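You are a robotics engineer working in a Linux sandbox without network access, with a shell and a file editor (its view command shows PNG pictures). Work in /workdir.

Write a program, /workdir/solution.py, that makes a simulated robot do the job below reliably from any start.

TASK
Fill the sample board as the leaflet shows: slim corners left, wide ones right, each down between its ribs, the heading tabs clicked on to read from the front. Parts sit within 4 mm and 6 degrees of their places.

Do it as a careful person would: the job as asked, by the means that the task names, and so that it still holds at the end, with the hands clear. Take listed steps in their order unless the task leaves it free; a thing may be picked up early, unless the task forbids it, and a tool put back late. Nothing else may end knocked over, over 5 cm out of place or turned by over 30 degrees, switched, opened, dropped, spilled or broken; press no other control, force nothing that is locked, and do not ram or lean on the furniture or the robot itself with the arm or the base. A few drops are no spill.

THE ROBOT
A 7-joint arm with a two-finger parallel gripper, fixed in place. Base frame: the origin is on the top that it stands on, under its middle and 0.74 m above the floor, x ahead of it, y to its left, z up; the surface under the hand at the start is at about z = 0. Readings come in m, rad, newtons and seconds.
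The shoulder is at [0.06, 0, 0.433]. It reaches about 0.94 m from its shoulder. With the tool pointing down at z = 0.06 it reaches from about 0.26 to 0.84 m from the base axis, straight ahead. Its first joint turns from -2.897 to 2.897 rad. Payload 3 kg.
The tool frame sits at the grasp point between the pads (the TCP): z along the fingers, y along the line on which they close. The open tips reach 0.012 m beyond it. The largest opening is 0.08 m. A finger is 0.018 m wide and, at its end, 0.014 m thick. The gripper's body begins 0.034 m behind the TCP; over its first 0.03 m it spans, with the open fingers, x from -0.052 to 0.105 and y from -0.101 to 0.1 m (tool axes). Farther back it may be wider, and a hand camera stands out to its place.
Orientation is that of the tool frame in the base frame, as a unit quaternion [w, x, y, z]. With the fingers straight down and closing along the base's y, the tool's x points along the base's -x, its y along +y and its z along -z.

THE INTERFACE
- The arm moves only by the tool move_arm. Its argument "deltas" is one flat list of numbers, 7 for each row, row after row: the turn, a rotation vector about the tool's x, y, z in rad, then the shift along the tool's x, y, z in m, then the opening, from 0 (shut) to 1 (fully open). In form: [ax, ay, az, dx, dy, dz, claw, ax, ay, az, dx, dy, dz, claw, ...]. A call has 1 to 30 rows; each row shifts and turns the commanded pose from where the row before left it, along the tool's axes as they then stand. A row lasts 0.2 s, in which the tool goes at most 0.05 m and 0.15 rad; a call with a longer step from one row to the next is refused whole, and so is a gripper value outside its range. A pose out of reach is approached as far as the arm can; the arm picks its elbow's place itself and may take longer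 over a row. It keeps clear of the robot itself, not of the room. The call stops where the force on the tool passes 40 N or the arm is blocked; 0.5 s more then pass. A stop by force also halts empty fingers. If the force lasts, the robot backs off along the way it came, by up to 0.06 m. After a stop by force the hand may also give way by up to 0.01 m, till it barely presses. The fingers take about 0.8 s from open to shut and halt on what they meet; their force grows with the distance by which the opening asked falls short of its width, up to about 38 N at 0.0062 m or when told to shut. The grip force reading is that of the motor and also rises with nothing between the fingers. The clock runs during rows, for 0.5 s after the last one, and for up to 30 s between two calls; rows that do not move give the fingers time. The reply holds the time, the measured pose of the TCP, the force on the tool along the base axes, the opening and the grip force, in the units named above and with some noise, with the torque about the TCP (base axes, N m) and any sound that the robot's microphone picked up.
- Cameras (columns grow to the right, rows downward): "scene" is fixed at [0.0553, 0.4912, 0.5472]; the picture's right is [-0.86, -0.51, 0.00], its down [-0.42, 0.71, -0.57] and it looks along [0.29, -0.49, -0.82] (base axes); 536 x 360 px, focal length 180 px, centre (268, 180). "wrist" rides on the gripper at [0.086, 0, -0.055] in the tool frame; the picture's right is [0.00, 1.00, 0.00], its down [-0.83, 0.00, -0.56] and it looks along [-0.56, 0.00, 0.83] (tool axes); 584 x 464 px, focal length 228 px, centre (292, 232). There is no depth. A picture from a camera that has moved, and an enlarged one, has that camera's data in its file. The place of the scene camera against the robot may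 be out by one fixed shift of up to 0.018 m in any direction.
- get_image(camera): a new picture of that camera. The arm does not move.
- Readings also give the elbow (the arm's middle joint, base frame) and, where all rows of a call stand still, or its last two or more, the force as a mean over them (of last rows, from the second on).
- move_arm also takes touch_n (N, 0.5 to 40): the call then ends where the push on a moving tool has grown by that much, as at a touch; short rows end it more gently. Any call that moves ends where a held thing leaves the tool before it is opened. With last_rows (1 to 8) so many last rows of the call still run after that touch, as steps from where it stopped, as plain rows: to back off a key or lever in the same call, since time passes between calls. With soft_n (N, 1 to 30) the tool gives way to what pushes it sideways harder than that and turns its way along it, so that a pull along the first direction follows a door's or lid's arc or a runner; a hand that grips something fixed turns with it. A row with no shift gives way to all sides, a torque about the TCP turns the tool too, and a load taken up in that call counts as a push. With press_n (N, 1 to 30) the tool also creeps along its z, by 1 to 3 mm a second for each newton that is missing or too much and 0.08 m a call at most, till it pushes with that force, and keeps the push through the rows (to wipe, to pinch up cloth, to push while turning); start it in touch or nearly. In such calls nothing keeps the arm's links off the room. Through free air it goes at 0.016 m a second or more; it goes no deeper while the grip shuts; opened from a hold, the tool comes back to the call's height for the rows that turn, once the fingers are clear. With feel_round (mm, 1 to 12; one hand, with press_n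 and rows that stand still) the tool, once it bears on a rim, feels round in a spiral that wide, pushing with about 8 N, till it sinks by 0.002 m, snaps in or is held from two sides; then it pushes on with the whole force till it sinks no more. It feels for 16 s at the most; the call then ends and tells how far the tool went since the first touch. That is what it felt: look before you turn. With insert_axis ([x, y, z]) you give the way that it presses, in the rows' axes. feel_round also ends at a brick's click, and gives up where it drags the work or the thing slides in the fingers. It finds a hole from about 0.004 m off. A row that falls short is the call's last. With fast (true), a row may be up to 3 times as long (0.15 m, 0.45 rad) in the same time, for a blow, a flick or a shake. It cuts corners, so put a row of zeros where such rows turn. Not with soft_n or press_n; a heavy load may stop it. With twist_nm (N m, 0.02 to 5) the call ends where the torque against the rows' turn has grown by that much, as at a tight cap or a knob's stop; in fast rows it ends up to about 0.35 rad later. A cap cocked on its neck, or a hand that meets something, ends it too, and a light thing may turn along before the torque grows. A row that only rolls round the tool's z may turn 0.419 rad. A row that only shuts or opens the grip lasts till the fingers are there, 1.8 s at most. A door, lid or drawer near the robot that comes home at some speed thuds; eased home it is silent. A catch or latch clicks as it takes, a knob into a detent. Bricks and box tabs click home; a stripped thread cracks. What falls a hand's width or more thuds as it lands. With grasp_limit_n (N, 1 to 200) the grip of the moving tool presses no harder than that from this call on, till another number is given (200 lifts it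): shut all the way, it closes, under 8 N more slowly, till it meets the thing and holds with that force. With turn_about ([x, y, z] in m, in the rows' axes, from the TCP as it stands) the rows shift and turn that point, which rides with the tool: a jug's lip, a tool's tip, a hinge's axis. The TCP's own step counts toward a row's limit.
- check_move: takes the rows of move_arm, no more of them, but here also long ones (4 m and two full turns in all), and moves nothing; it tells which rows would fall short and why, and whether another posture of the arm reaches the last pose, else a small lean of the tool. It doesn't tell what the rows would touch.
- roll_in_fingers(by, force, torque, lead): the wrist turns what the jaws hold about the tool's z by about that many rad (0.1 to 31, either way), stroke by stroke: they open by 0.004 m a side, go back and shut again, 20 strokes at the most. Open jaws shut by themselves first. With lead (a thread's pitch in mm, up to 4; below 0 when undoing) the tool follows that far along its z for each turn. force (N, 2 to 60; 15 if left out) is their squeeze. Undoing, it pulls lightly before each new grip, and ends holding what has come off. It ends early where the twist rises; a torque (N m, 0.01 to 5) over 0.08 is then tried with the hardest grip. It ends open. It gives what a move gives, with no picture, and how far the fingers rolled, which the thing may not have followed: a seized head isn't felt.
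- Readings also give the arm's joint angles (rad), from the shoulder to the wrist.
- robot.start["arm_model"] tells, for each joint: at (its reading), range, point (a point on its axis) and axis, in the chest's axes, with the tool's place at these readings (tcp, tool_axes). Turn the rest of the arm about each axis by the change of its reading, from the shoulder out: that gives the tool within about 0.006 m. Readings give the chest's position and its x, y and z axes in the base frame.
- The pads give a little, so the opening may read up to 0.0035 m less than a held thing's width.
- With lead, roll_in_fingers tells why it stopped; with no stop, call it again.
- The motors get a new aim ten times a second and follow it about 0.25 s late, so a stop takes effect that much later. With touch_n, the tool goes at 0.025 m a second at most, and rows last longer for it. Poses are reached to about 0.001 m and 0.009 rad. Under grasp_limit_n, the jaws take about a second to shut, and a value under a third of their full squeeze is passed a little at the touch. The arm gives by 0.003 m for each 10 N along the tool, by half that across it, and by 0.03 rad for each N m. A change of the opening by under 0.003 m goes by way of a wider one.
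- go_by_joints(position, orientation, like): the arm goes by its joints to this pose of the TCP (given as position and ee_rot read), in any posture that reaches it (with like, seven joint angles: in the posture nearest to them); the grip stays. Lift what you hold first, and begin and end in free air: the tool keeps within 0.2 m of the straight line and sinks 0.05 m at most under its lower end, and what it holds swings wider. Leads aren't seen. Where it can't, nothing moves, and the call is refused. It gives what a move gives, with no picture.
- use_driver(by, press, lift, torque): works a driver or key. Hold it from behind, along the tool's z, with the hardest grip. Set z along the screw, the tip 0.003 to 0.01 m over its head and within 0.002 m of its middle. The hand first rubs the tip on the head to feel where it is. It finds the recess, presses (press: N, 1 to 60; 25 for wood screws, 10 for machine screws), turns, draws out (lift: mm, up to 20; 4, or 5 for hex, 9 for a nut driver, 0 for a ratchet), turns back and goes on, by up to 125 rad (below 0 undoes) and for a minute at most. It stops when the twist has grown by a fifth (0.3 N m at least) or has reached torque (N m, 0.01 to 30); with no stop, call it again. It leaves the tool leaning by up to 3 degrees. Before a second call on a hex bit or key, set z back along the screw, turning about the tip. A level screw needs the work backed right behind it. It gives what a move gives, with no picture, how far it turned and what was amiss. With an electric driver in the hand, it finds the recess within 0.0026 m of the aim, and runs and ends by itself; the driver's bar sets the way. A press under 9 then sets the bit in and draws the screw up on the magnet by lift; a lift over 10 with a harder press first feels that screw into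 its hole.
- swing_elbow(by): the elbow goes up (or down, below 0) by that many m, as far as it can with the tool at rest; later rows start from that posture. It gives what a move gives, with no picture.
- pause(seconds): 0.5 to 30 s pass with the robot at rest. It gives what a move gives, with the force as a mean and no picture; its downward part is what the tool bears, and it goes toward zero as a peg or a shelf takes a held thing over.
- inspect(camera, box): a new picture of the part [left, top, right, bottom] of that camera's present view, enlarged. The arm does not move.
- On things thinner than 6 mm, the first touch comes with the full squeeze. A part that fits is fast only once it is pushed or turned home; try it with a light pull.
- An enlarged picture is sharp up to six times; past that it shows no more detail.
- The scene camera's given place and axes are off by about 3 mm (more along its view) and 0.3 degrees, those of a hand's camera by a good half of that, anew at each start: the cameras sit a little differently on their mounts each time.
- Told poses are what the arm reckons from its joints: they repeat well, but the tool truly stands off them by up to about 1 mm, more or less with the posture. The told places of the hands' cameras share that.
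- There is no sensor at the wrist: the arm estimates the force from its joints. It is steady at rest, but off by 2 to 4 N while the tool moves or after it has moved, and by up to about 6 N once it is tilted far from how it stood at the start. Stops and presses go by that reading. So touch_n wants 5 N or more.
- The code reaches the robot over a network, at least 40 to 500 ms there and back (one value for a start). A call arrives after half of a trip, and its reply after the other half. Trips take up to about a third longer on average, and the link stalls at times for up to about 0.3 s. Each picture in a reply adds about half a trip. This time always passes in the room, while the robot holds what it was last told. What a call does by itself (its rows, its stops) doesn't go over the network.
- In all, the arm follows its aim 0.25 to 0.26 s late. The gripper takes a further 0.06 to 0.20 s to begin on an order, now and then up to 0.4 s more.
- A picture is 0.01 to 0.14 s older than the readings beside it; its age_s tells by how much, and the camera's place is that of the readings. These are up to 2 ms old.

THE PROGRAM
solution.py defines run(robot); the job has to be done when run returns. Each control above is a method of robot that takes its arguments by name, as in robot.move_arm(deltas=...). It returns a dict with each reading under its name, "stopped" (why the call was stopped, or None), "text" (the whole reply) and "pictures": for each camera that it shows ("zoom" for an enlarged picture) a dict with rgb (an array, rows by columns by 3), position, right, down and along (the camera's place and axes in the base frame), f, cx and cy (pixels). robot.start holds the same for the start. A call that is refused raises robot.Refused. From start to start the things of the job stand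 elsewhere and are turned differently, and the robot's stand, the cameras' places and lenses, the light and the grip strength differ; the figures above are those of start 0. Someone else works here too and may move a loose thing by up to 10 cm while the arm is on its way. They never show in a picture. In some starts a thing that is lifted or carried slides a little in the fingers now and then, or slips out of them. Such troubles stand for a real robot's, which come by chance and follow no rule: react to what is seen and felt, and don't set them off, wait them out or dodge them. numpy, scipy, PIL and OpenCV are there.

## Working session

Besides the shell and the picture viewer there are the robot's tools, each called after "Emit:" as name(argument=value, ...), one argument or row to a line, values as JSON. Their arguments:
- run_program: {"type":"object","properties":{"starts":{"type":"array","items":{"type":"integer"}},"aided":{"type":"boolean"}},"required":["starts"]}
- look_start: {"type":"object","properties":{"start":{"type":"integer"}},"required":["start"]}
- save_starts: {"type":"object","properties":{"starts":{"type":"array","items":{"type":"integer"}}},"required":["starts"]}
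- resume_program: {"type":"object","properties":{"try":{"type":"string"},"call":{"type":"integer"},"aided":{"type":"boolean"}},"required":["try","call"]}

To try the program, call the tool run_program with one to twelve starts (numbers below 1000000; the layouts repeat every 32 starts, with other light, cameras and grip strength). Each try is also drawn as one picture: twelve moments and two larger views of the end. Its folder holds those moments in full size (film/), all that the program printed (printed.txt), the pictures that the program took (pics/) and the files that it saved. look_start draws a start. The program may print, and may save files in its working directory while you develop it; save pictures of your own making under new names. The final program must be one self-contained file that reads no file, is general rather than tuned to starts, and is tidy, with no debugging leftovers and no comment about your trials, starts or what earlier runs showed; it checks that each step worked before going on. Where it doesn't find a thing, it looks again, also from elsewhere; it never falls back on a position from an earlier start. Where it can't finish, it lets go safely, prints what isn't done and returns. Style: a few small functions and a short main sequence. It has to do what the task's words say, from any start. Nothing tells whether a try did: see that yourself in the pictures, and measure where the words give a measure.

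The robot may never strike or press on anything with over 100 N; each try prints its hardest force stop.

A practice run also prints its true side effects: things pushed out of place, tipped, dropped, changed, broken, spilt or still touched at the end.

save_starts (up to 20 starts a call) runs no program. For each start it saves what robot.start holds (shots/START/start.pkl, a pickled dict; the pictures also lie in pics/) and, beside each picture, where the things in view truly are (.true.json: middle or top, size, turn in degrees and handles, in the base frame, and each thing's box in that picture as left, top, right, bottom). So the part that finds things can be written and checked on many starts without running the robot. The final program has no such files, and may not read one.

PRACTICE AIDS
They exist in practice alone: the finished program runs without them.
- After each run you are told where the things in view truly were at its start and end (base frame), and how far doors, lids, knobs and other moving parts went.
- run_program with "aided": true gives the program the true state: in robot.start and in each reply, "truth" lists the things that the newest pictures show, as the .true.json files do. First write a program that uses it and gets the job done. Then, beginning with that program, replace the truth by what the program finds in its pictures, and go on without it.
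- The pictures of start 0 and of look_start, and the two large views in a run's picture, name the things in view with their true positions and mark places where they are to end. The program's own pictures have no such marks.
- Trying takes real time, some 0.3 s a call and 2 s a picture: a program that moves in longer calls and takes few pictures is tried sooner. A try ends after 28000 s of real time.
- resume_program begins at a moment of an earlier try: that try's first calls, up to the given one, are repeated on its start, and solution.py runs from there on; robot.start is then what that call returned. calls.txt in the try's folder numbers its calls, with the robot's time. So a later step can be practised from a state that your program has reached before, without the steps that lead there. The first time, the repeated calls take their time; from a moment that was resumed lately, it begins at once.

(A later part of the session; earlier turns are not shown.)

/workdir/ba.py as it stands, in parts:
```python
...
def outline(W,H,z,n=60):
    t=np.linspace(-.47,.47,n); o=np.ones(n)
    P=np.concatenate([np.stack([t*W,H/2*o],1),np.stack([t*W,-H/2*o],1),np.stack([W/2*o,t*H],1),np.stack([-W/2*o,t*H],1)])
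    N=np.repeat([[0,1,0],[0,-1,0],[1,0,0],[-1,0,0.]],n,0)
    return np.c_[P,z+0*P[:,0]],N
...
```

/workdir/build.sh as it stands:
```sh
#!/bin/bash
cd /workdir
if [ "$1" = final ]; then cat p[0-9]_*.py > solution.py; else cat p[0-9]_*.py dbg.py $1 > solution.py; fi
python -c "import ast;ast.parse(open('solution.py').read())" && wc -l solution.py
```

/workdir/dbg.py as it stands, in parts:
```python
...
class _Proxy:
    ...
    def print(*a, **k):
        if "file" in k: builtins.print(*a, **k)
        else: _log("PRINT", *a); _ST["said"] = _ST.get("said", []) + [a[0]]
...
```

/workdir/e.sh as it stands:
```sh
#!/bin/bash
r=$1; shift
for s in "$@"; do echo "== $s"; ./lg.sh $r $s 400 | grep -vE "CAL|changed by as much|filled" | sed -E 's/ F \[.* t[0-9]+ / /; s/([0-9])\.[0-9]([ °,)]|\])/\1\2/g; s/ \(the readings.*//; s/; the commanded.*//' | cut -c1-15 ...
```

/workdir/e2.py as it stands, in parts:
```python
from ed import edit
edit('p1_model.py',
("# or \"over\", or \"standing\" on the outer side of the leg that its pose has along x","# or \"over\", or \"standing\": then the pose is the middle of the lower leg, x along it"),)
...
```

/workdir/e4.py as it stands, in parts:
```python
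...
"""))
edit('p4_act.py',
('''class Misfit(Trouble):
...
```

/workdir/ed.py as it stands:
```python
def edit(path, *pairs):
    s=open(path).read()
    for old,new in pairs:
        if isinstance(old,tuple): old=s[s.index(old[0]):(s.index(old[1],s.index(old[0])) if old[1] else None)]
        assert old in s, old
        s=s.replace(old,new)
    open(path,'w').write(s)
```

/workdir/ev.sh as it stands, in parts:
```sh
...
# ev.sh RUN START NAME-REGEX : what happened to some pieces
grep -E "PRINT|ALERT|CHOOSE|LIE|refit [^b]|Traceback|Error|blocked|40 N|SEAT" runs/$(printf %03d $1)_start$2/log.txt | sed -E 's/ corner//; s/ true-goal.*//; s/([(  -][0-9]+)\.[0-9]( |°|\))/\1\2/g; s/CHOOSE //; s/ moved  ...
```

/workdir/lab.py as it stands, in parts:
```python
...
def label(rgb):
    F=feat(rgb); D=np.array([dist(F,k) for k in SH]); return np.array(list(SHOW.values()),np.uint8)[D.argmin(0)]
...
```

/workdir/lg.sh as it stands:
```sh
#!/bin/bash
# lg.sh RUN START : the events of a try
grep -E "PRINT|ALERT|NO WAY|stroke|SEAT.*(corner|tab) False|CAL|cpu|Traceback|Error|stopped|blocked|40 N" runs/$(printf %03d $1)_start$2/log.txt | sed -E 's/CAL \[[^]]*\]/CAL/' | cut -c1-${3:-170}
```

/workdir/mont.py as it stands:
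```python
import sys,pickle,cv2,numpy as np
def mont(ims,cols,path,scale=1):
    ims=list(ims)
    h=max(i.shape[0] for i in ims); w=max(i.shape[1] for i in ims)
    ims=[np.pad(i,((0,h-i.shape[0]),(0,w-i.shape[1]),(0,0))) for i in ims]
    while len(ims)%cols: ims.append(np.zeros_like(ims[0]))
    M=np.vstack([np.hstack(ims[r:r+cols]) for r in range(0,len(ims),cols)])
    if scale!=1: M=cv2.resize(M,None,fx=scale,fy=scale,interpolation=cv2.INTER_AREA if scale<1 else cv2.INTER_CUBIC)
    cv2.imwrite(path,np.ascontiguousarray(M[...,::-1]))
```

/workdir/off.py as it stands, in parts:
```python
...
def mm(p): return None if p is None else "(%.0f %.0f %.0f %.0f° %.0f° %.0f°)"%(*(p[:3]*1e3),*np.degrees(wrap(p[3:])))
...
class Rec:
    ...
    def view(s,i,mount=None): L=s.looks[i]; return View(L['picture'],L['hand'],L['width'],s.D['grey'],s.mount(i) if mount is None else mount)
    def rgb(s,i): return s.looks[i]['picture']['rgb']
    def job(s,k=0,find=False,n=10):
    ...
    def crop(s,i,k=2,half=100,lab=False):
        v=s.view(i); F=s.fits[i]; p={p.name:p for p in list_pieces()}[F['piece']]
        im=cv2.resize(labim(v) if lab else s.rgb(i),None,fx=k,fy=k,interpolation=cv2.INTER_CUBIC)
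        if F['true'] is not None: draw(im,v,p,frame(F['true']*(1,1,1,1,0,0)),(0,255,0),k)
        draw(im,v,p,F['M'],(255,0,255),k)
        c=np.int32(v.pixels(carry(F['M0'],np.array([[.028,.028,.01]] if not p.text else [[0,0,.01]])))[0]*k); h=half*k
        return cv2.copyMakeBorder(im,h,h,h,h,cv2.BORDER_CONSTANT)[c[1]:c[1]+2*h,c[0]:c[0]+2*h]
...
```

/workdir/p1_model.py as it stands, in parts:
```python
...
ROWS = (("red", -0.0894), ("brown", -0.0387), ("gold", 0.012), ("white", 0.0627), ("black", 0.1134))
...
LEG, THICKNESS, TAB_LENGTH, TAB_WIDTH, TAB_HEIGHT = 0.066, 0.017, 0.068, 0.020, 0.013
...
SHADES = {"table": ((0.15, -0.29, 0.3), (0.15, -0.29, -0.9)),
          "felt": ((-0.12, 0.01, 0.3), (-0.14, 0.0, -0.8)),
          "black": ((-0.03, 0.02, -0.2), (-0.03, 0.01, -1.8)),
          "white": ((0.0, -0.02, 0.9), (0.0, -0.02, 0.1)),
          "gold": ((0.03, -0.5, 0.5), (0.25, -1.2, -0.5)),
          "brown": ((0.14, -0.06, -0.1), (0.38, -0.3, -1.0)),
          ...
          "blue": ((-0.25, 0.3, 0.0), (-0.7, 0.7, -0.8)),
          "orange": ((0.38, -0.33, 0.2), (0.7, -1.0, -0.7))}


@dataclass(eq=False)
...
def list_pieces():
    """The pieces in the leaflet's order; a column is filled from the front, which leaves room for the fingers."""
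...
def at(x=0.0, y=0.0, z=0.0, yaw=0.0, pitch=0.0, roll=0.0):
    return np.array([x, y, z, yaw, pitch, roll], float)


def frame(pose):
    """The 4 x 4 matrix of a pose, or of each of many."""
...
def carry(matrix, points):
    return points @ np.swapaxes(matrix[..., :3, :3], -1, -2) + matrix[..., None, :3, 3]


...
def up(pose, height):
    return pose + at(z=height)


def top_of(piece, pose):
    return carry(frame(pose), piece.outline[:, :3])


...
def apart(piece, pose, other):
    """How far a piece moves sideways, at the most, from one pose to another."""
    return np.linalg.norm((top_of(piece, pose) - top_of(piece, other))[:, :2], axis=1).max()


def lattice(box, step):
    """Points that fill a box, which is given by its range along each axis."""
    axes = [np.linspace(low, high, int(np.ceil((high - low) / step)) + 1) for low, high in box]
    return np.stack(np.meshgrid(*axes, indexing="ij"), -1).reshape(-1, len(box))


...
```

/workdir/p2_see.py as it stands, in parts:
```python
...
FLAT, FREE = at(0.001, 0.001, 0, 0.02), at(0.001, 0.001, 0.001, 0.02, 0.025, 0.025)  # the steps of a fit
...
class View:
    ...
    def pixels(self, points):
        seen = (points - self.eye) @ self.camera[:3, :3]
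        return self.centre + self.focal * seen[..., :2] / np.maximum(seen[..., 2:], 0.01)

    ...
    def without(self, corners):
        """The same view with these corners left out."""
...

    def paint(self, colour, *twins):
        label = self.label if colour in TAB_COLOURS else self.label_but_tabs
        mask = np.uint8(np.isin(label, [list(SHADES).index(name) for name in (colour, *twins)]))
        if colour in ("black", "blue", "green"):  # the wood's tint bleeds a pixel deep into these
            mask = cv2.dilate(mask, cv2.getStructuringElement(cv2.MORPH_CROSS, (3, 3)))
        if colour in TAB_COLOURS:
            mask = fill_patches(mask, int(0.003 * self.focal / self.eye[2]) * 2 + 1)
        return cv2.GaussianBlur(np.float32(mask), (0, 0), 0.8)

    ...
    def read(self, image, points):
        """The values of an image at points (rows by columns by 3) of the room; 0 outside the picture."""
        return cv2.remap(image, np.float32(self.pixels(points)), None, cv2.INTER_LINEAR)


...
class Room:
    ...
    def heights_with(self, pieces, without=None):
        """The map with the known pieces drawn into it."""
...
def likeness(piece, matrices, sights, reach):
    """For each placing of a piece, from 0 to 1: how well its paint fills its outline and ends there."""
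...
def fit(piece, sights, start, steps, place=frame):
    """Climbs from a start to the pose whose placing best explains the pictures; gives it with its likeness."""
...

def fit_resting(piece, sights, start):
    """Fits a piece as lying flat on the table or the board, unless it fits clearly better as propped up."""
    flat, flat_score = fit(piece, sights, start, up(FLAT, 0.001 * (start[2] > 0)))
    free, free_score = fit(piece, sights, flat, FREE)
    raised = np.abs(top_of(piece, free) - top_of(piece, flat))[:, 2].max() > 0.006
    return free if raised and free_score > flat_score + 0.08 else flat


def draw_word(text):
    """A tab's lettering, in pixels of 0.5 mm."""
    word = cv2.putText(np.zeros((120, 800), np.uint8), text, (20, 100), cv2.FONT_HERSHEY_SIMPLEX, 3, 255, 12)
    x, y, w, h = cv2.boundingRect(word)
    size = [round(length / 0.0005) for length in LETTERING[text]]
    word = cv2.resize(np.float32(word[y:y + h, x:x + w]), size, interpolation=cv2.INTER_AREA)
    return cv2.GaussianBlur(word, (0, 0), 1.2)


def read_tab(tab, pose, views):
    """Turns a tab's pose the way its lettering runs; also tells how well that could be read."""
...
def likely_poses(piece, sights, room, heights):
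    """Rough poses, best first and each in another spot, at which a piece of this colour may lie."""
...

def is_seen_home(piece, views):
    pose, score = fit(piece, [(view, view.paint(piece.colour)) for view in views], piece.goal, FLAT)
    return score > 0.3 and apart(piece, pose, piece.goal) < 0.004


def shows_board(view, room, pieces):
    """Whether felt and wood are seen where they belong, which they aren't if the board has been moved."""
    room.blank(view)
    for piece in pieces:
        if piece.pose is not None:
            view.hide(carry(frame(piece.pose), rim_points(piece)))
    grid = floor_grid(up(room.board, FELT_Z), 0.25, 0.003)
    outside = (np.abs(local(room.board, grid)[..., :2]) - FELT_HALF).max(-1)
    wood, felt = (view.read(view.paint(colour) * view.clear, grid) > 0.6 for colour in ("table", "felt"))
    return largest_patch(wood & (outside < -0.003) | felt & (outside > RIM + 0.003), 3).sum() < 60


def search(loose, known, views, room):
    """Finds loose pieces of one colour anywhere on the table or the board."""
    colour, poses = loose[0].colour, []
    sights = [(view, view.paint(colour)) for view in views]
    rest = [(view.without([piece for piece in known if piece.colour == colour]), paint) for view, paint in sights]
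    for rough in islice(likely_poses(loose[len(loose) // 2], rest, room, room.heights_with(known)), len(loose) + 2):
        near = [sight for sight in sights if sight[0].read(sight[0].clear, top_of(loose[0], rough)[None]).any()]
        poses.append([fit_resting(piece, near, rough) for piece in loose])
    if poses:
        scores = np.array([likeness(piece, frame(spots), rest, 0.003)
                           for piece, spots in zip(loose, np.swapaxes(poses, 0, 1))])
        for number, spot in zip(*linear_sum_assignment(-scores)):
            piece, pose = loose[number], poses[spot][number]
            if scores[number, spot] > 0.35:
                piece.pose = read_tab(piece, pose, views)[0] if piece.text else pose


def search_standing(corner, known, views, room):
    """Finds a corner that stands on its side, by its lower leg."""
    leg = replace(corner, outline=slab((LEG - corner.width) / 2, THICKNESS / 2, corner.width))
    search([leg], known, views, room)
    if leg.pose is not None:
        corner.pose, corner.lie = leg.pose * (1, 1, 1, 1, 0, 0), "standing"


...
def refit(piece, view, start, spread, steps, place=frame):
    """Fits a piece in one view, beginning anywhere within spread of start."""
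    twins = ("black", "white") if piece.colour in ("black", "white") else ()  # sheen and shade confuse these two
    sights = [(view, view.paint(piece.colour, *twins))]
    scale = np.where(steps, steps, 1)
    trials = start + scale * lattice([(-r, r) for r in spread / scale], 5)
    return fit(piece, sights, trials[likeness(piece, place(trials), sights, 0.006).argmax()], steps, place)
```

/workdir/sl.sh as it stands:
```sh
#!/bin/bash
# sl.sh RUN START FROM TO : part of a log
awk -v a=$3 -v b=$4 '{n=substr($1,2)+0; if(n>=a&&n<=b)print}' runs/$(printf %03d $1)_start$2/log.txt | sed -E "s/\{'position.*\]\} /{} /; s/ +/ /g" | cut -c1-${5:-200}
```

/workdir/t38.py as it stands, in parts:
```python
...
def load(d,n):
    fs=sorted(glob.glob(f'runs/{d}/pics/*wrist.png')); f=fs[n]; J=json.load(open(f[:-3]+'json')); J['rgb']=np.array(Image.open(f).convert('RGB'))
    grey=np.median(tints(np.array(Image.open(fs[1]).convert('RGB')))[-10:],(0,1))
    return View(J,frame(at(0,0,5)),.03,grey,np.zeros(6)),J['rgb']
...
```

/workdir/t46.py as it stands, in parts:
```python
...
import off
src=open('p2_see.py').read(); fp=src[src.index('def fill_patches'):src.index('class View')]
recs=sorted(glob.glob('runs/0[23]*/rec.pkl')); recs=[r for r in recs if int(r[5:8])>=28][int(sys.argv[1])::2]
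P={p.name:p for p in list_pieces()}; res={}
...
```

View /workdir/v/a.png

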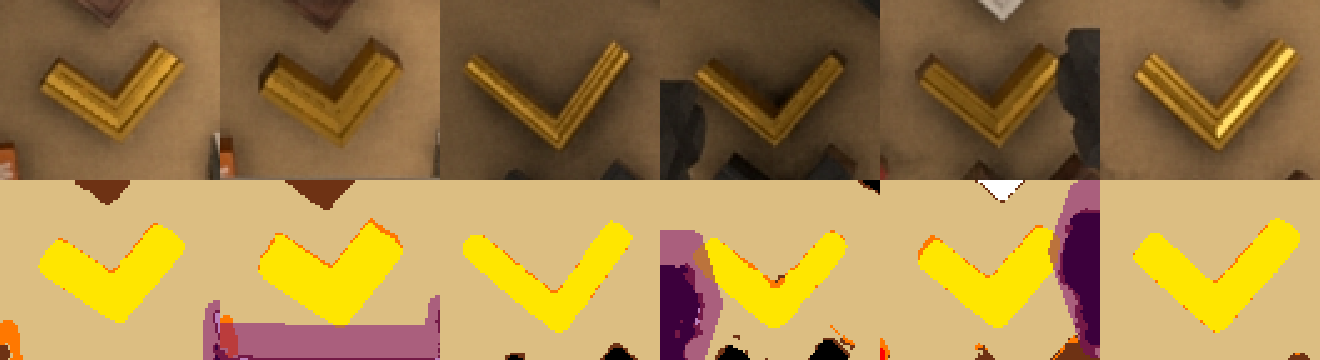

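```bash
cd /workdir && cat > t48.py <<'E'
from off import *
import off
def vee(p,w): return replace(p,width=w,outline=np.array([(0, 0, 0.0166, 1), (LEG, 0, 0.015, 0), (LEG, w, 0.015, 1),(w, w, 0.015, 1), (w, LEG, 0.015, 0), (0, LEG, 0.0166, 1)]))
recs=sorted(glob.glob('runs/0[23]*/rec.pkl')); recs=[r for r in recs if int(r[5:8])>=28][int(sys.argv[1])::2]
W=np.arange(.007,.030,.0025); out=[]
for f in recs:
    run,s=int(f[5:8]),int(f.split('start')[1].split('/')[0]); R=Rec(run,s); job=R.job(0)
    fix={.012:.022,.017:.012,.022:.017} if s==85 else {}
    for col,_ in ROWS:
        S=[(v,v.paint(col)) for v in job.views]
        for p in job.pieces[:15]:
            if p.colour!=col or p.pose is None: continue
            w=fix.get(p.width,p.width) if col=='gold' else p.width
            near=[x for x in S if x[0].read(x[0].clear,top_of(p,p.pose)[None]).any()]
            out.append(('far',run,s,col,w,[fit(vee(p,u),near,p.pose,FLAT)[1] for u in W]))
    P={p.name:p for p in job.pieces[:15]}
    for i,F in R.fits.items():
        if F['piece'] in P and not F['held'] and F['score']>.3:
            p=P[F['piece']]; v=R.view(i); w=fix.get(p.width,p.width) if p.colour=='gold' else p.width
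            S=[(v,v.paint(p.colour,*(('black','white') if p.colour in('black','white') else ())))]
            out.append(('near' if F['fit'][2]==0 else 'slot',run,s,p.colour,w,[fit(vee(p,u),S,F['fit'],FLAT)[1] for u in (.012,.017,.022)],i))
pickle.dump(out,open(f'/tmp/t48_{sys.argv[1]}.pkl','wb'))
E
cat > t48b.py <<'E'
import pickle,numpy as np
from itertools import permutations
o=sum((pickle.load(open(f'/tmp/t48_{i}.pkl','rb')) for i in (0,1)),[]); W=np.arange(.007,.030,.0025)
def peak(s):
    s=np.array(s); k=np.exp(25*s); return (k@W)/k.sum()*1e3
for c in ('red','brown','gold','white','black'):
    far=[r for r in o if r[0]=='far' and r[3]==c]; b=np.array([peak(r[5])-r[4]*1e3 for r in far]); m=[];g=[]
    for key in {r[1:3] for r in far}:
        rs=sorted((r for r in far if r[1:3]==key),key=lambda r:r[4])
        if len(rs)<3: continue
        M=np.array([np.array(r[5])[[2,4,6]] for r in rs]); t=[M[range(3),p].sum() for p in permutations(range(3))]; m.append(t[0]-max(t[1:])); g.append(np.diff([peak(r[5]) for r in rs]).min())
    print(c,'bias %.1f [%.1f %.1f]'%(b.mean(),b.min(),b.max()),'assign margin',np.sort(m)[:4].round(2),'rank gap',np.sort(g)[:4].round(1))
    for kind in('near','slot'):
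        rs=[r for r in o if r[0]==kind and r[3]==c]; d=[]
        for r in rs: k=round((r[4]-.012)/.005); d.append((round(r[5][k]-max(np.delete(r[5],k)),2),r[1],r[2],r[6]))
        d.sort(); print('    ',kind,len(d),'median',np.median([x[0] for x in d]),[tuple(map(float,x[:1]))+x[1:] for x in d[:4]])
E
time (python t48.py 0 & python t48.py 1; wait); python t48b.py
```

```text
red bias -0.7 [-2.5 0.1] assign margin [0.26 0.27 0.27 0.29] rank gap [2.8 3.2 3.3 3.3]
     near 130 median 0.18 [(-0.03, 31, 56, 53), (-0.03, 33, 56, 54), (-0.01, 29, 7, 53), (-0.01, 31, 56, 54)]
     slot 86 median 0.18 [(0.07, 28, 1, 28), (0.07, 33, 65, 39), (0.1, 28, 1, 13), (0.11, 30, 40, 28)]
brown bias -1.2 [-3.2 0.2] assign margin [0.13 0.15 0.16 0.2 ] rank gap [3.1 3.3 3.7 3.8]
     near 136 median 0.17 [(-0.1, 33, 56, 58), (-0.04, 31, 56, 58), (-0.03, 29, 2, 57), (0.0, 30, 40, 29)]
     slot 91 median 0.12 [(-0.16, 30, 41, 44), (-0.06, 28, 1, 31), (-0.02, 33, 56, 62), (0.0, 28, 22, 71)]
gold bias 0.7 [-1.4 2.7] assign margin [0.19 0.21 0.21 0.21] rank gap [2.5 2.5 2.7 2.8]
     near 98 median 0.25 [(0.13, 29, 2, 30), (0.15, 29, 6, 44), (0.15, 33, 74, 17), (0.19, 33, 65, 28)]
     slot 87 median 0.13 [(-0.01, 32, 59, 34), (0.0, 28, 22, 34), (0.01, 31, 46, 47), (0.02, 31, 49, 34)]
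white bias 0.0 [-1.3 0.8] assign margin [0.3  0.35 0.36 0.37] rank gap [3.8 3.9 3.9 4. ]
     near 93 median 0.2 [(-0.28, 33, 74, 102), (-0.26, 33, 74, 101), (-0.21, 33, 74, 114), (-0.06, 29, 6, 47)]
     slot 88 median 0.2 [(0.05, 33, 56, 78), (0.09, 31, 56, 37), (0.1, 28, 1, 37), (0.11, 33, 65, 110)]
black bias -1.1 [-2.9 0.1] assign margin [0.23 0.25 0.25 0.26] rank gap [3.2 3.4 3.6 3.6]
     near 119 median 0.06 [(-0.08, 31, 49, 40), (-0.07, 33, 74, 52), (-0.06, 31, 56, 50), (-0.05, 28, 3, 49)]
     slot 91 median 0.12 [(-0.12, 32, 63, 97), (-0.01, 28, 3, 77), (0.01, 30, 41, 25), (0.02, 28, 29, 40)]
real	3m42.785s
user	7m5.468s
sys	0m2.825s
```

```bash
cd /workdir && python - <<'E'
import pickle,numpy as np
np.set_printoptions(linewidth=200,suppress=True)
o=sum((pickle.load(open(f'/tmp/t48_{i}.pkl','rb')) for i in (0,1)),[])
for r in o:
    if r[2]==85 and r[3]=='gold': print(r[:5],np.round(r[5],2))
print(len({r[1:3] for r in o}))
E
cat > t49.py <<'E'
from off import *
R=Rec(33,85); job=R.job(0); G=[p for p in job.pieces if p.colour=='gold']
S=[(v,v.paint('gold')) for v in job.views]
for r in islice(likely_poses(G[1],S,job.room,job.room.bare),5):
    near=[x for x in S if x[0].read(x[0].clear,top_of(G[0],r)[None]).any()]
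    print(mm(r))
    for p in G:
        f=fit_resting(p,near,r); g,sc=fit(p,near,r,FLAT); print('    ',mm(f),likeness(p,frame(f)[None],S,.003).round(2),mm(g),round(sc,2))
E
python t49.py
```

```text
('far', 33, 85, 'gold', 0.022) [0.53 0.53 0.52 0.53 0.52 0.58 0.65 0.61 0.53 0.48]
('far', 33, 85, 'gold', 0.012) [0.37 0.47 0.61 0.68 0.63 0.5  0.36 0.29 0.27 0.22]
('far', 33, 85, 'gold', 0.017) [0.42 0.43 0.43 0.55 0.71 0.71 0.57 0.42 0.34 0.31]
('near', 33, 85, 'gold', 0.022) [0.71 0.71 0.98]
('slot', 33, 85, 'gold', 0.022) [0.65 0.74 0.9 ]
('near', 33, 85, 'gold', 0.012) [0.96 0.7  0.56]
('slot', 33, 85, 'gold', 0.012) [0.91 0.72 0.5 ]
('near', 33, 85, 'gold', 0.017) [0.72 0.98 0.76]
('slot', 33, 85, 'gold', 0.017) [0.76 0.93 0.74]
29
(479 649 0 138° 0° 0°)
     (481 650 6 132° 14° -8°) [0.58] (478 651 0 134° 0° 0°) 0.42
     (481 648 0 135° 0° 0°) [0.71] (481 648 0 135° 0° 0°) 0.71
     (484 649 3 136° -6° -10°) [0.72] (484 646 0 136° 0° 0°) 0.57
(401 -87 0 138° 0° 0°)
     (399 -91 0 134° 0° 0°) [0.61] (399 -91 0 134° 0° 0°) 0.61
     (403 -90 4 135° 10° 6°) [0.73] (403 -90 0 133° 0° 0°) 0.63
     (406 -85 0 134° 0° 0°) [0.36] (406 -85 0 134° 0° 0°) 0.36
(548 35 0 138° 0° 0°)
     (550 37 0 140° 0° 0°) [0.52] (550 37 0 140° 0° 0°) 0.52
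     (550 37 0 139° 0° 0°) [0.52] (550 37 0 139° 0° 0°) 0.52
     (549 37 0 140° 0° 0°) [0.65] (549 37 0 140° 0° 0°) 0.65
(422 675 0 -39° 0° 0°)
     (427 685 0 -43° 0° 0°) [0.25] (427 685 0 -43° 0° 0°) 0.25
     (422 681 0 -42° 0° 0°) [0.35] (422 681 0 -42° 0° 0°) 0.35
     (422 680 0 -47° 0° 0°) [0.32] (422 680 0 -47° 0° 0°) 0.32
(339 -123 0 -51° 0° 0°)
     (344 -126 0 -49° 0° 0°) [0.28] (344 -126 0 -49° 0° 0°) 0.28
     (345 -125 0 -43° 0° 0°) [0.31] (345 -125 0 -43° 0° 0°) 0.31
     (341 -121 0 -45° 0° 0°) [0.24] (341 -121 0 -45° 0° 0°) 0.24
```

```bash
cd /workdir && cat > t50.py <<'E'
from off import *
recs=sorted(glob.glob('runs/0[23]*/rec.pkl')); recs=[r for r in recs if int(r[5:8])>=28][int(sys.argv[1])::2]; out=[]
for f in recs:
    run,s=int(f[5:8]),int(f.split('start')[1].split('/')[0]); R=Rec(run,s); job=R.job(len(R.surveys)-1); paint={}
    for p in job.pieces:
        if p.colour not in paint: paint[p.colour]=[(v,v.paint(p.colour)) for v in job.views]
        S=paint[p.colour]; sib=[q for q in job.pieces if q.colour==p.colour]
        F=[fit(q,S,p.goal,FLAT) for q in sib]; z=fit(p,S,F[sib.index(p)][0],up(FLAT,.001))
        out.append((run,s,p.name,p.colour,sib.index(p),[x[1] for x in F],(z[0][2]-p.goal[2])*1e3,z[1],apart(p,z[0],p.goal)*1e3))
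pickle.dump(out,open(f'/tmp/t50_{sys.argv[1]}.pkl','wb'))
E
python t50.py 0 & python t50.py 1; wait; python - <<'E'
import pickle,numpy as np
o=sum((pickle.load(open(f'/tmp/t50_{i}.pkl','rb')) for i in (0,1)),[])
bad=[r for r in o if r[1]==85 and r[3]=='gold']; o=[r for r in o if r not in bad]
for r in bad: print(r[2],np.round(r[5],2),np.round(r[6:],2))
for c in dict.fromkeys(r[3] for r in o):
    rs=[r for r in o if r[3]==c]; z=np.array([r[6] for r in rs]); m=[r[5][r[4]]-max(np.delete(r[5],r[4]),default=0) for r in rs]
    print(c,'margin',np.sort(m)[:4].round(2),'z mean %.1f'%z.mean(),np.sort(z)[[0,1,-3,-2,-1]].round(1),'apart',np.sort([r[8] for r in rs])[-2:].round(1))
E
./e.sh 33 63 56 65 74
```

```text
slim gold corner [0.39 0.48 0.7 ] [4.75 0.48 1.11]
medium gold corner [0.82 0.59 0.35] [-5.    0.64  3.26]
wide gold corner [0.47 0.76 0.59] [-3.75  0.61  2.52]
red margin [0.2  0.22 0.22 0.23] z mean 1.1 [-0.3 -0.3  3.   3.   3.2] apart [2.  2.6]
brown margin [0.16 0.18 0.18 0.19] z mean -0.3 [-2.3 -2.   1.5  1.5  1.5] apart [1.6 1.7]
gold margin [0.12 0.13 0.14 0.15] z mean 0.9 [-0.5 -0.5  2.3  2.5  2.7] apart [1.7 1.8]
white margin [-0.05 -0.03 -0.03 -0.01] z mean 3.4 [ 1.   1.2  7.3  7.3 10. ] apart [2.8 3.3]
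black margin [0.01 0.01 0.04 0.04] z mean 0.0 [-2.3 -2.3  2.   2.3  2.5] apart [2.2 2.2]
green margin [0.58 0.58 0.62 0.62] z mean -0.8 [-3.  -2.5  0.   0.   0.3] apart [3. 3.]
blue margin [0.59 0.6  0.61 0.61] z mean 0.9 [-1.   0.   1.5  1.7  2.3] apart [1.9 2.3]
orange margin [0.69 0.7  0.72 0.72] z mean 0.8 [0.  0.3 1.5 1.5 2.5] apart [2.7 2.7]
== 63
[122]   move_arm 1  [404, 162, 31] w76 stopped in row 1: the force on the tool passed its limit at 40 N
[244]   go_by_joints 0  [319, -235, 75] w0 the held thing left the tool stopped: the held thing left the tool
[244] PRINT Trying again: the held thing left the tool.
[575] cpu 65.855488726 MB 392
== 56
[235] CHOOSE medium black corner up at (164 -70 0 -99°) NO WAY
[235] CHOOSE stroke medium black corner at (164 -70 0 -99°) (198 -127 31 27° 46° -0°) (278 -124 31 27° 46° -0°) 0.08
[378] CHOOSE stroke wide red corner at (223 170 19 134°) (207 170 50 -0° 32° 0°) (187 170 45 0° 32° 0°) 0.0
[731] cpu 79.85984612200001 MB 416
== 65
[95] PRINT Trying again: the fingers missed the slim gold corner.
[328] SEAT medium white corner False (0 -0 3 -0°) False
[335] PRINT Trying again: the medium white corner does not go into its place.
[408] CHOOSE medium black corner up at (208 -100 0 114°) NO WAY
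[408] CHOOSE stroke medium black corner at (208 -100 0 114°) (198 -148 31 9° 17° 0°) (278 -156 31 9° 17° 0°) 0.08
[485]   go_by_joints 0  [389, -115, 76] w0 the held thing left the tool stopped: the held thing left the tool
[485] PRINT Trying again: the held thing left the tool.
[592] CHOOSE stroke wide red corner at (233 123 19 136°) (218 123 50 1° 32° 0°) (190 124 45 0° 32° 0°) 0.0
[639] SEAT wide red corner False (2 -2 4 -0°) False
[688] CHOOSE stroke wide red corner at (209 126 17 134°) (193 126 49 -0° 32° 0°) (190 124 45 0° 32° 0°) 0.0
[842] CHOOSE medium tab up at (667 530 0 -56°) NO WAY
[842] CHOOSE stroke medium tab at (667 530 0 -56°) (616 540 25 -101°) (536 539 25 -101°) 0.08
[1065] cpu 129.56488441800002 MB 444
== 74
[299] PRINT Trying again: the medium black corner has slid in the fingers.
[410] CHOOSE stroke wide red corner at (223 167 19 139°) (208 166 50 4° 32° 0°) (174 163 45 4° 32° 0°) 0.0
[456] SEAT wide red corner False (1 -4 3 -0°) False
[504] CHOOSE stroke wide red corner at (214 162 21 138°) (199 161 52 3° 32° 0°) (174 163 45 4° 32° 0°) 0.0
[515]   move_arm 16 {'press_n': 8} [183, 161, 51] w8 stopped in row 12: the force on the tool passed its limit at 40 N
[573] PRINT Trying again: the wide gold corner has slid in the fingers.
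[658]   go_by_joints 0  [365, 396, 74] w7 the held thing left the tool stopped: the held thing left the tool
[658] PRINT Trying again: the held thing left the tool.
[751] PRINT Trying again: the wide white corner has slid in the fingers.
[868] CHOOSE medium tab up at (614 556 0 -106°) NO WAY
[868] CHOOSE stroke medium tab at (614 556 0 -106°) (570 583 25 58°) (490 584 25 58°) 0.08
[1066] cpu 113.261581306 MB 459
```

```bash
cd /workdir && F='s/stopped in row [0-9]+: the force on the tool changed.*/TOUCH/; s/ q4.* t[0-9]+//; s/ corner//; s/([0-9])\.[0-9]([ °,)]|\])/\1\2/g'; ./sl.sh 33 65 84 96 220 | grep -v go_by | sed -E "$F" | cut -c1-130; ./sl.sh 33 65 288 330 220 | grep -vE "go_by|press_n" | sed -E "$F"| cut -c1-130; ./sl.sh 33 74 560 820 220 | grep -E "held|PRINT|refit w|CHOOSE|SEAT" | sed -E "$F; s/ true-goal.*//"| cut -c1-125
```

```text
[84] refit slim brown pic 16 score 0.73 moved (-0 0 0 0°) err (0 0 0 0°) true-goal (-1 -0 0 0°)
[84] CHOOSE slim gold up at (393 -161 0 133°) grasp (33 6 18 -90°) w 0.066 to goal
[86] move_arm 1 [226, 359, 75] w79 F [-1, 0, -1] 
[91] POSTURE [-0.43 0.55 -0. 2.77 -0.01 -0.17 -1.19] [-0 0.55 -0.09 2.76 -0.27 -0.18 -0.97]
[92] refit slim gold pic 17 score 0.96 moved (-0 -0 0 -0°) err (0 0 0 -0°) true-goal None
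[93] move_arm 2 {'touch_n': 8} [366, -141, 17] w79 F [-1, -1, 1] 
[94] move_arm 1 [366, -141, 17] w0 F [-1, -0, 1] 
[95] move_arm 1 [366, -141, 17] w79 F [-2, -0, 1] 
[95] PRINT Trying again: the fingers missed the slim gold.
[96] move_arm 5 [366, -141, 85] w79 F [-3, -1, 0] 
[291] held medium white pic 47 score 0.36 moved (-5 0 0 0°) err (-2 -3 6 -0° -8° 0°) true-goal (-1 -0 21 0° 8° 0°)
[292] move_arm 1 {'touch_n': 8} [327, 252, 43] w65 F [-3, -1, 2] 
[293] move_arm 9 {'touch_n': 8} [328, 253, 36] w65 F [-2, -2, 2] TOUCH
[328] SEAT medium white False (0 -0 3 -0°) False
[329] move_arm 2 [331, 250, 57] w65 F [-2, -2, 1] 
[330] move_arm 1 [328, 252, 60] w65 F [-2, -2, 2] 
[567] held wide gold pic 74 score 0.40 moved (-9 0 0 0°) err (-7 -9 12 -1° -18° 0°)
[573] PRINT Trying again: the wide gold has slid in the fingers.
[621] CHOOSE wide gold up at (489 33 0 138°) grasp (33 9 20 -90° 17° 0°) w 0.066 to goal
[627] refit wide gold pic 85 score 0.96 moved (-1 -0 0 -0°) err (-1 -1 0 -0°)
[636] held wide gold pic 86 score 0.99 moved (0 0 0 0°) err (-0 -1 0 -0°)
[639] SEAT wide gold True (0 0 0 -0°) False
[642] refit wide gold pic 87 score 0.98 moved (0 0 0 0°) err (-0 -1 0 -0°)
[642] CHOOSE wide white up at (349 655 0 133°) grasp (33 11 18 -90°) w 0.066 to goal
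[651] refit wide white pic 88 score 0.94 moved (0 0 0 0°) err (-0 -0 0 0°)
[658] go_by_joints 0 [365, 396, 74] w7 F [-0, -0, -0] the held thing left the tool stopped: the held thing left the tool; the
[658] PRINT Trying again: the held thing left the tool.
[704] CHOOSE wide white up at (451 466 1 -160° -20° -3°) grasp (5 33 19 -180° -14° 0°) w 0.066 to (125 500 0 138°)
[712] refit wide white pic 99 score 0.90 moved (0 0 0 0°) err (-6 -0 -5 2° -40° -3°)
[724] refit wide white pic 100 score 0.93 moved (1 -1 0 -0°) err (-0 -0 0 -0°)
[724] CHOOSE wide white up at (126 499 0 137°) grasp (33 11 18 90°) w 0.066 to goal
[734] refit wide white pic 101 score 0.45 moved (-8 -9 0 0°) err (-8 -9 0 0°)
[734] CHOOSE wide white up at (118 490 0 138°) grasp (33 11 18 90°) w 0.066 to goal
[738] refit wide white pic 102 score 0.51 moved (1 0 0 -0°) err (-7 -9 0 -0°)
[746] held wide white pic 103 score 0.94 moved (-10 0 0 0°) err (-0 -1 -0 0°)
[751] PRINT Trying again: the wide white has slid in the fingers.
[800] CHOOSE wide white up at (124 498 0 136°) grasp (11 33 18 -0°) w 0.066 to goal
[809] refit wide white pic 114 score 0.44 moved (0 -1 0 0°) err (-0 -2 0 -0°)
[818] held wide white pic 115 score 0.75 moved (0 0 0 0°) err (-0 -1 0 0°)
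```

```bash
cd /workdir && python - <<'E'
from off import *
R=Rec(33,74); mont([R.crop(i,1,130,l) for l in (0,1) for i in (100,101,102,114)],4,'v/a.png')
v=R.view(101); p=list_pieces()[13]; T=frame(R.fits[101]['true']*(1,1,1,1,0,0))
for x,y in ((.01,.01),(.04,.01),(.01,.04),(.04,.04),(.03,-.01)):
    u,w=np.int32(v.pixels(carry(T,np.array([[x,y,.016]])))[0]); print(x,y,R.rgb(101)[w,u],v.tint[w,u].round(2),list(SHADES)[v.label[w,u]])
E
```

```text
0.01 0.01 [137 117  96] [ 0.02 -0.05  0.78] white
0.04 0.01 [165 144 121] [-0.   -0.02  0.75] white
0.01 0.04 [133 114  93] [ 0.01 -0.04  0.53] white
0.04 0.04 [114  83  51] [ 0.17 -0.3   0.  ] table
0.03 -0.01 [45 33 16] [ 0.15 -0.45 -0.56] table
```

View /workdir/v/a.png

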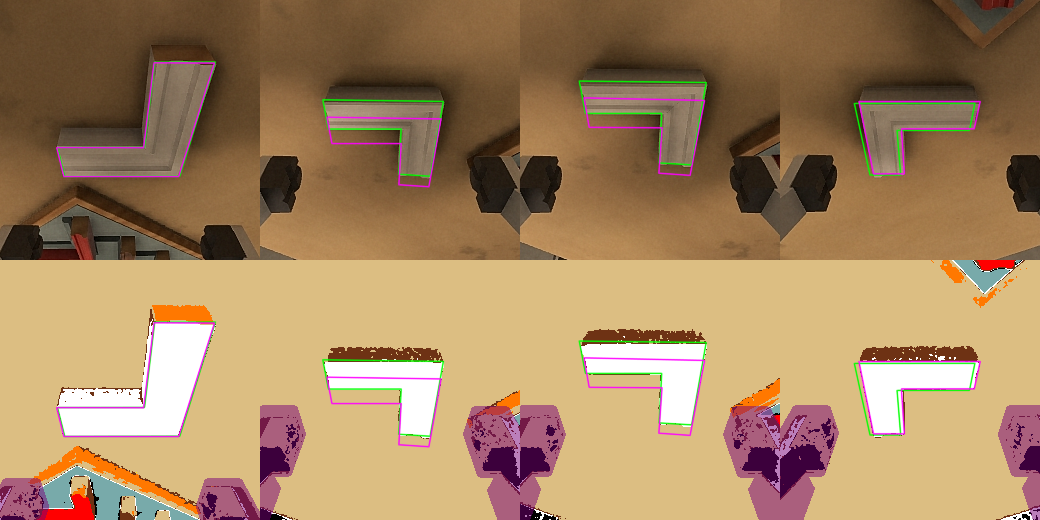

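```bash
cd /workdir && cat > t51.py <<'E'
from off import *
recs=sorted(glob.glob('runs/0[23]*/rec.pkl')); recs=[r for r in recs if int(r[5:8])>=28][int(sys.argv[1])::2]; out=[]
P={p.name:p for p in list_pieces()[:15]}
for f in recs:
    run,s=int(f[5:8]),int(f.split('start')[1].split('/')[0]); R=Rec(run,s)
    for i,F in R.fits.items():
        p=P.get(F['piece'])
        if not p or p.colour not in('white','black') or F['true'] is None or abs(F['true'][4])>.05 or F['score']<.3: continue
        v=R.view(i); T=frame(F['true']*(1,1,1,1,0,0))
        for tw in (('black','white'),('black','white','brown')):
            S=[(v,v.paint(p.colour,*tw))]
            if F['held']:
                H=R.looks[i]['hand']; IH=np.linalg.inv(H)@F['M0']; place=lambda sh: H@frame(sh)@IH; spread,steps=at(.015),at(.001)
            else: place,spread,steps=frame,at(.015,.015,0,.2),FLAT
            scale=np.where(steps,steps,1); trials=F['start']+scale*lattice([(-r,r) for r in spread/scale],5)
            q,sc=fit(p,S,trials[likeness(p,place(trials),S,.006).argmax()],steps,place)
            e=np.linalg.norm((carry(place(q[None])[0],p.outline[:,:3])-carry(T,p.outline[:,:3]))[:,:2],axis=1).max()
            out.append((p.colour,'held' if F['held'] else 'table' if F['fit'][2]==0 else 'slot',len(tw),sc,e*1e3,run,s,i))
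pickle.dump(out,open(f'/tmp/t51_{sys.argv[1]}.pkl','wb'))
E
python t51.py 0 & python t51.py 1; wait; python - <<'E'
import pickle,numpy as np
o=sum((pickle.load(open(f'/tmp/t51_{i}.pkl','rb')) for i in (0,1)),[])
for k in sorted({r[:3] for r in o}):
    rs=[r for r in o if r[:3]==k]; sc=np.array([r[3] for r in rs]); e=np.array([r[4] for r in rs])
    print(k,len(rs),'score %.2f'%sc.mean(),np.sort(sc)[:3].round(2),'err %.2f'%e.mean(),np.sort(e)[-5:].round(1))
E
```

```text
('black', 'held', 2) 86 score 0.85 [0.72 0.72 0.72] err 1.33 [2.4 2.4 2.5 2.7 3.2]
('black', 'held', 3) 86 score 0.81 [0.62 0.64 0.67] err 1.28 [2.4 2.4 2.4 2.4 2.7]
('black', 'slot', 2) 88 score 0.85 [0.72 0.72 0.73] err 1.75 [2.8 2.9 3.2 3.6 4.4]
('black', 'slot', 3) 88 score 0.81 [0.54 0.64 0.64] err 1.76 [3.5 4.4 4.5 5.2 5.3]
('black', 'table', 2) 114 score 0.81 [0.48 0.48 0.49] err 1.47 [2.6 2.8 2.8 2.8 3.2]
('black', 'table', 3) 114 score 0.81 [0.4  0.46 0.49] err 2.03 [ 5.5  5.6  6.2  7.1 11.4]
('white', 'held', 2) 85 score 0.91 [0.71 0.75 0.76] err 1.16 [2.  2.1 2.2 2.2 3. ]
('white', 'held', 3) 85 score 0.88 [0.7  0.72 0.74] err 1.19 [1.9 2.1 2.2 2.7 2.8]
('white', 'slot', 2) 87 score 0.92 [0.83 0.84 0.85] err 2.22 [3.7 3.7 3.8 4.  4.7]
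('white', 'slot', 3) 87 score 0.90 [0.8  0.83 0.83] err 2.31 [4.  4.  4.3 4.4 4.7]
('white', 'table', 2) 93 score 0.90 [0.44 0.45 0.51] err 1.72 [ 2.8  3.   3.  11.6 12.6]
('white', 'table', 3) 93 score 0.94 [0.82 0.85 0.85] err 1.48 [2.5 2.5 2.6 2.7 3.2]
```

```bash
cd /workdir && python - <<'E'
from ed import edit
edit('p1_model.py',
('''          "orange": ((0.38, -0.33, 0.2), (0.7, -1.0, -0.7))}
''','''          "orange": ((0.38, -0.33, 0.2), (0.7, -1.0, -0.7))}
LOOKALIKES = {"black": ("white",), "white": ("black", "brown")}  # what sheen and shade make of these, close by
'''))
edit('p2_see.py',
('''    twins = ("black", "white") if piece.colour in ("black", "white") else ()  # sheen and shade confuse these two
    sights = [(view, view.paint(piece.colour, *twins))]
''','''    sights = [(view, view.paint(piece.colour, *LOOKALIKES.get(piece.colour, ())))]
'''),
('def paint(self, colour, *twins):','def paint(self, colour, *lookalikes):'),('(colour, *twins)','(colour, *lookalikes)'))
E
cat > t52.py <<'E'
from off import *
recs=sorted(glob.glob('runs/0[123]*/rec.pkl')); recs=[r for r in recs if int(r[5:8])>=19][int(sys.argv[1])::2]
for f in recs:
    run,s=int(f[5:8]),int(f.split('start')[1].split('/')[0]); R=Rec(run,s); seen=set()
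    for k,SV in enumerate(R.surveys):
        odd=[i for i,(q,t) in enumerate(zip(SV['poses'],SV.get('seated',[0]*18))) if q is not None and not t and (np.abs(q[4:]).max()>.05 or q[2]>.024) and (i,*np.round(q[:2]*50)) not in seen]
        if not odd or SV['pic']<10: continue
        job=R.job(k)
        for i in odd:
            p=job.pieces[i]; seen.add((i,*np.round(p.pose[:2]*50))); loose=[q for q in job.pieces if q.colour==p.colour and not q.seated]; seated=[q for q in job.pieces if q.seated]
            S=[(v,v.paint(p.colour)) for v in job.views]; rest=[(v.without([q for q in seated if q.colour==p.colour]),pt) for v,pt in S]; o=[]
            for r in islice(likely_poses(loose[len(loose)//2],rest,job.room,job.room.heights_with(seated)),len(loose)+2):
                a=fit(p,S,r,up(FLAT,.001*(r[2]>0)))[0]; b=fit_resting(p,S,r)
                tag='*' if np.linalg.norm(b[:2]-p.pose[:2])<.015 else 'o' if any(q.pose is not None and np.linalg.norm(b[:2]-q.pose[:2])<.015 for q in loose) else 'g'
                if tag!='o': o.append('%s%.2f/%.2f'%(tag,*likeness(p,frame(np.array([a,b])),rest,.003)))
            print(run,s,k,p.name[:-7],mm(p.pose),len(loose),*o,flush=True)
E
python t52.py 0 > /tmp/o1 2>&1 & python t52.py 1 > /tmp/o2 2>&1; wait; cat /tmp/o1 /tmp/o2 | cut -c1-130 | head -40
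```

```text
19 13 2 wide brown (321 178 19 134° -14° 0°) 1 *0.67/0.79 g0.28/0.28 g0.27/0.27
33 74 4 wide white (451 467 2 -160° -20° -3°) 1 g0.43/0.43 g0.36/0.36 *0.27/0.57
26 15 0 wide brown (580 631 0 117° -1° -10°) 3 *0.63/0.73 g0.28/0.28 g0.20/0.20
```

```bash
cd /workdir && python - <<'E'
from ed import edit
edit('p2_see.py',
(('def fit_resting(','def draw_word'),'''def prop_up(piece, sights, level):
    """A piece's level pose, unless it fits clearly better as propped up."""
    free, score = fit(piece, sights, level, FREE)
    raised = np.abs(top_of(piece, free) - top_of(piece, level))[:, 2].max() > 0.006
    return free if raised and score > likeness(piece, frame([level]), sights, 0.003)[0] + 0.08 else level


'''),
(('def is_seen_home(','def shows_board'),'''def is_seen_home(piece, pieces, views):
    """Whether a piece is seen in its place, rather than none or one of another width."""
    sights = [(view, view.paint(piece.colour)) for view in views]
    fits = {other: fit(other, sights, piece.goal, FLAT) for other in pieces if other.colour == piece.colour}
    (pose, score), best = fits[piece], max(score for _, score in fits.values())
    return score > max(0.3, best - 0.12) and apart(piece, pose, piece.goal) < 0.004


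'''),
(('def search(loose','def search_standing'),'''def weigh_spot(loose, rough, sights, rest):
    """How each piece would lie at a rough pose, and how likely it is there; a tilt does not decide between widths."""
    near = [sight for sight in sights if sight[0].read(sight[0].clear, top_of(loose[0], rough)[None]).any()]
    level = [fit(piece, near, rough, up(FLAT, 0.001 * (rough[2] > 0)))[0] for piece in loose]
    poses = [prop_up(piece, near, pose) for piece, pose in zip(loose, level)]
    as_level, as_propped = np.transpose([likeness(piece, frame(both), rest, 0.003)
                                         for piece, *both in zip(loose, level, poses)])
    return poses, as_level + as_propped.max() - as_level.max()


def search(loose, known, views, room):
    """Finds loose pieces of one colour anywhere on the table or the board."""
    colour = loose[0].colour
    sights = [(view, view.paint(colour)) for view in views]
    rest = [(view.without([piece for piece in known if piece.colour == colour]), paint) for view, paint in sights]
    roughs = likely_poses(loose[len(loose) // 2], rest, room, room.heights_with(known))
    spots = [weigh_spot(loose, rough, sights, rest) for rough in islice(roughs, len(loose) + 2)]
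    if spots:
        poses, scores = map(np.array, zip(*spots))
        for spot, number in zip(*linear_sum_assignment(-scores)):
            piece, pose = loose[number], poses[spot, number]
            if scores[spot, number] > 0.35:
                piece.pose = read_tab(piece, pose, views)[0] if piece.text else pose


'''))
edit('p4_act.py',('is_seen_home(piece, views)','is_seen_home(piece, self.pieces, views)'))
E
./build.sh; cat > t53.py <<'E'
from off import *
# every recorded survey again: what differs from what was found then
recs=sorted(glob.glob('runs/0[23]*/rec.pkl')); recs=[r for r in recs if int(r[5:8])>=int(sys.argv[2])][int(sys.argv[1])::2]; n=0
for f in recs:
    run,s=int(f[5:8]),int(f.split('start')[1].split('/')[0]); R=Rec(run,s)
    for k,SV in enumerate(R.surveys):
        if k and not (k==len(R.surveys)-1 or any(q is not None and not t and (q[2]!=0 or q[4:].any()) for q,t in zip(SV['poses'],SV['seated']))): continue
        job=R.job(k,find=k<len(R.surveys)-1); n+=1
        if k==len(R.surveys)-1:
            o=[p.name for p in job.pieces if not is_seen_home(p,job.pieces,job.views)]
            if o: print(run,s,'not home',o,flush=True)
            continue
        for p,q in zip(job.pieces,SV['poses']):
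            if (q is None)!=(p.pose is None) or q is not None and (apart(p,p.pose,q)>.004 or abs(p.pose[2]-q[2])>.003): print(run,s,k,p.name,mm(q),'->',mm(p.pose),flush=True)
print(n,'surveys')
E
time (timeout 570 python t53.py 0 29 > /tmp/o1 2>&1 & timeout 570 python t53.py 1 29 > /tmp/o2 2>&1; wait); cat /tmp/o1 /tmp/o2 | cut -c1-150
```

```text
1352 solution.py
31 56 0 wide tab None -> (614 -14 0 -80° 0° 0°)
33 85 0 slim gold corner (550 37 0 140° 0° 0°) -> (399 -91 0 134° 0° 0°)
33 85 0 medium gold corner (403 -90 0 133° 0° 0°) -> (481 648 0 135° 0° 0°)
33 85 0 wide gold corner (484 646 0 136° 0° 0°) -> (549 37 0 140° 0° 0°)
33 85 not home ['slim gold corner', 'medium gold corner', 'wide gold corner']
28 surveys
29 6 0 wide tab (649 -156 0 -96° 0° 0°) -> (650 -150 0 -100° 0° 0°)
31 surveys
real	7m17.035s
user	13m39.239s
sys	0m2.571s
```

```bash
cd /workdir && grep "refit wide tab" runs/029_start6/log.txt | head -1 | cut -c1-120; grep "CHOOSE wide tab" runs/029_start6/log.txt | head -1| cut -c1-80; tail -2 runs/033_start85/calls.txt | cut -c1-150; cat > x_mixed.py <<'E'

def spot_board(view): return at(0.308, 0.287, 0, np.radians(-5))
_lp = list_pieces
def list_pieces():
    ps = _lp()
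    for p in ps: p.seated = True
    return ps
E
./build.sh x_mixed.py
```

```text
[501] refit wide tab pic 76 score 0.89 moved (0.2 -2.5 0.0 1.7°) err None true-goal None
[493] CHOOSE wide tab up at (649.6 -150.9 0.0 -100.5°) grasp (23.6 -0.9 17.1 -28
754 981.2 s go_by_joints
755 981.3 s get_image
1359 solution.py
```

Emit:
resume_program(
  try="033_start85",
  call=755,
  aided=true,
)

```text
start 85: the program ran to its end; ended at 1285 s after 228 calls; force stops 1, the hardest at 40 N; side effects: none; picture: runs/034_start85/film.png
truly, at the start (base frame, m): sample board middle [0.308, 0.288, 0.011], turned -95.0 degrees; slim black corner sample middle [0.3, -0.014, 0.009], turned -90.0 degrees; slim white corner sample middle [0.372, 0.536, 0.009], turned -92.0 degrees; slim gold corner sample middle [0.372, -0.087, 0.009], turned -91.0 degrees; slim brown corner sample middle [0.218, 0.655, 0.009], turned -53.0 degrees; slim red corner sample middle [0.442, 0.533, 0.009], turned -87.0 degrees; medium black corner sample middle [0.204, -0.01, 0.009], turned -75.0 degrees; medium white corner sample middle [0.301, 0.535, 0.009], turned -91.0 degrees; medium gold corner sample middle [0.451, 0.65, 0.009], turned -89.0 degrees; medium brown corner sample middle [0.441, 0.034, 0.009], turned -89.0 degrees; medium red corner sample middle [0.371, 0.037, 0.009], turned -94.0 degrees; wide black corner sample middle [0.439, -0.087, 0.009], turned -90.0 degrees; wide white corner sample middle [0.369, 0.658, 0.009], turned -92.0 degrees; wide gold corner sample middle [0.518, 0.037, 0.009], turned -85.0 degrees; wide brown corner sample middle [0.529, 0.671, 0.009], turned -90.0 degrees; wide red corner sample middle [0.509, 0.534, 0.009],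 turned -89.0 degrees
truly, at the end (base frame, m): sample board middle [0.308, 0.287, 0.011], turned -95.0 degrees; slim black corner sample middle [0.404, 0.386, 0.023], turned -96.0 degrees; slim white corner sample middle [0.354, 0.391, 0.023], turned -95.0 degrees; slim gold corner sample middle [0.303, 0.396, 0.023], turned -95.0 degrees; slim brown corner sample middle [0.252, 0.4, 0.023], turned -95.0 degrees; slim red corner sample middle [0.202, 0.406, 0.023], turned -95.0 degrees; medium black corner sample middle [0.392, 0.279, 0.023], turned -96.0 degrees; medium white corner sample middle [0.342, 0.284, 0.023], turned -96.0 degrees; medium gold corner sample middle [0.28, 0.181, 0.023], turned -96.0 degrees; medium brown corner sample middle [0.24, 0.293, 0.023], turned -95.0 degrees; medium red corner sample middle [0.189, 0.298, 0.023], turned -95.0 degrees; wide black corner sample middle [0.381, 0.171, 0.023], turned -95.0 degrees; wide white corner sample middle [0.33, 0.176, 0.023], turned -95.0 degrees; wide gold corner sample middle [0.144, 0.504, 0.009], turned -96.0 degrees; wide brown corner sample middle [0.228, 0.186, 0.023], turned -96.0 degrees; wide red corner sample middle [0.178, 0.19, 0.023], turned -96.0 degrees
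1 prints; last: Not done: medium gold corner, wide gold corner
```

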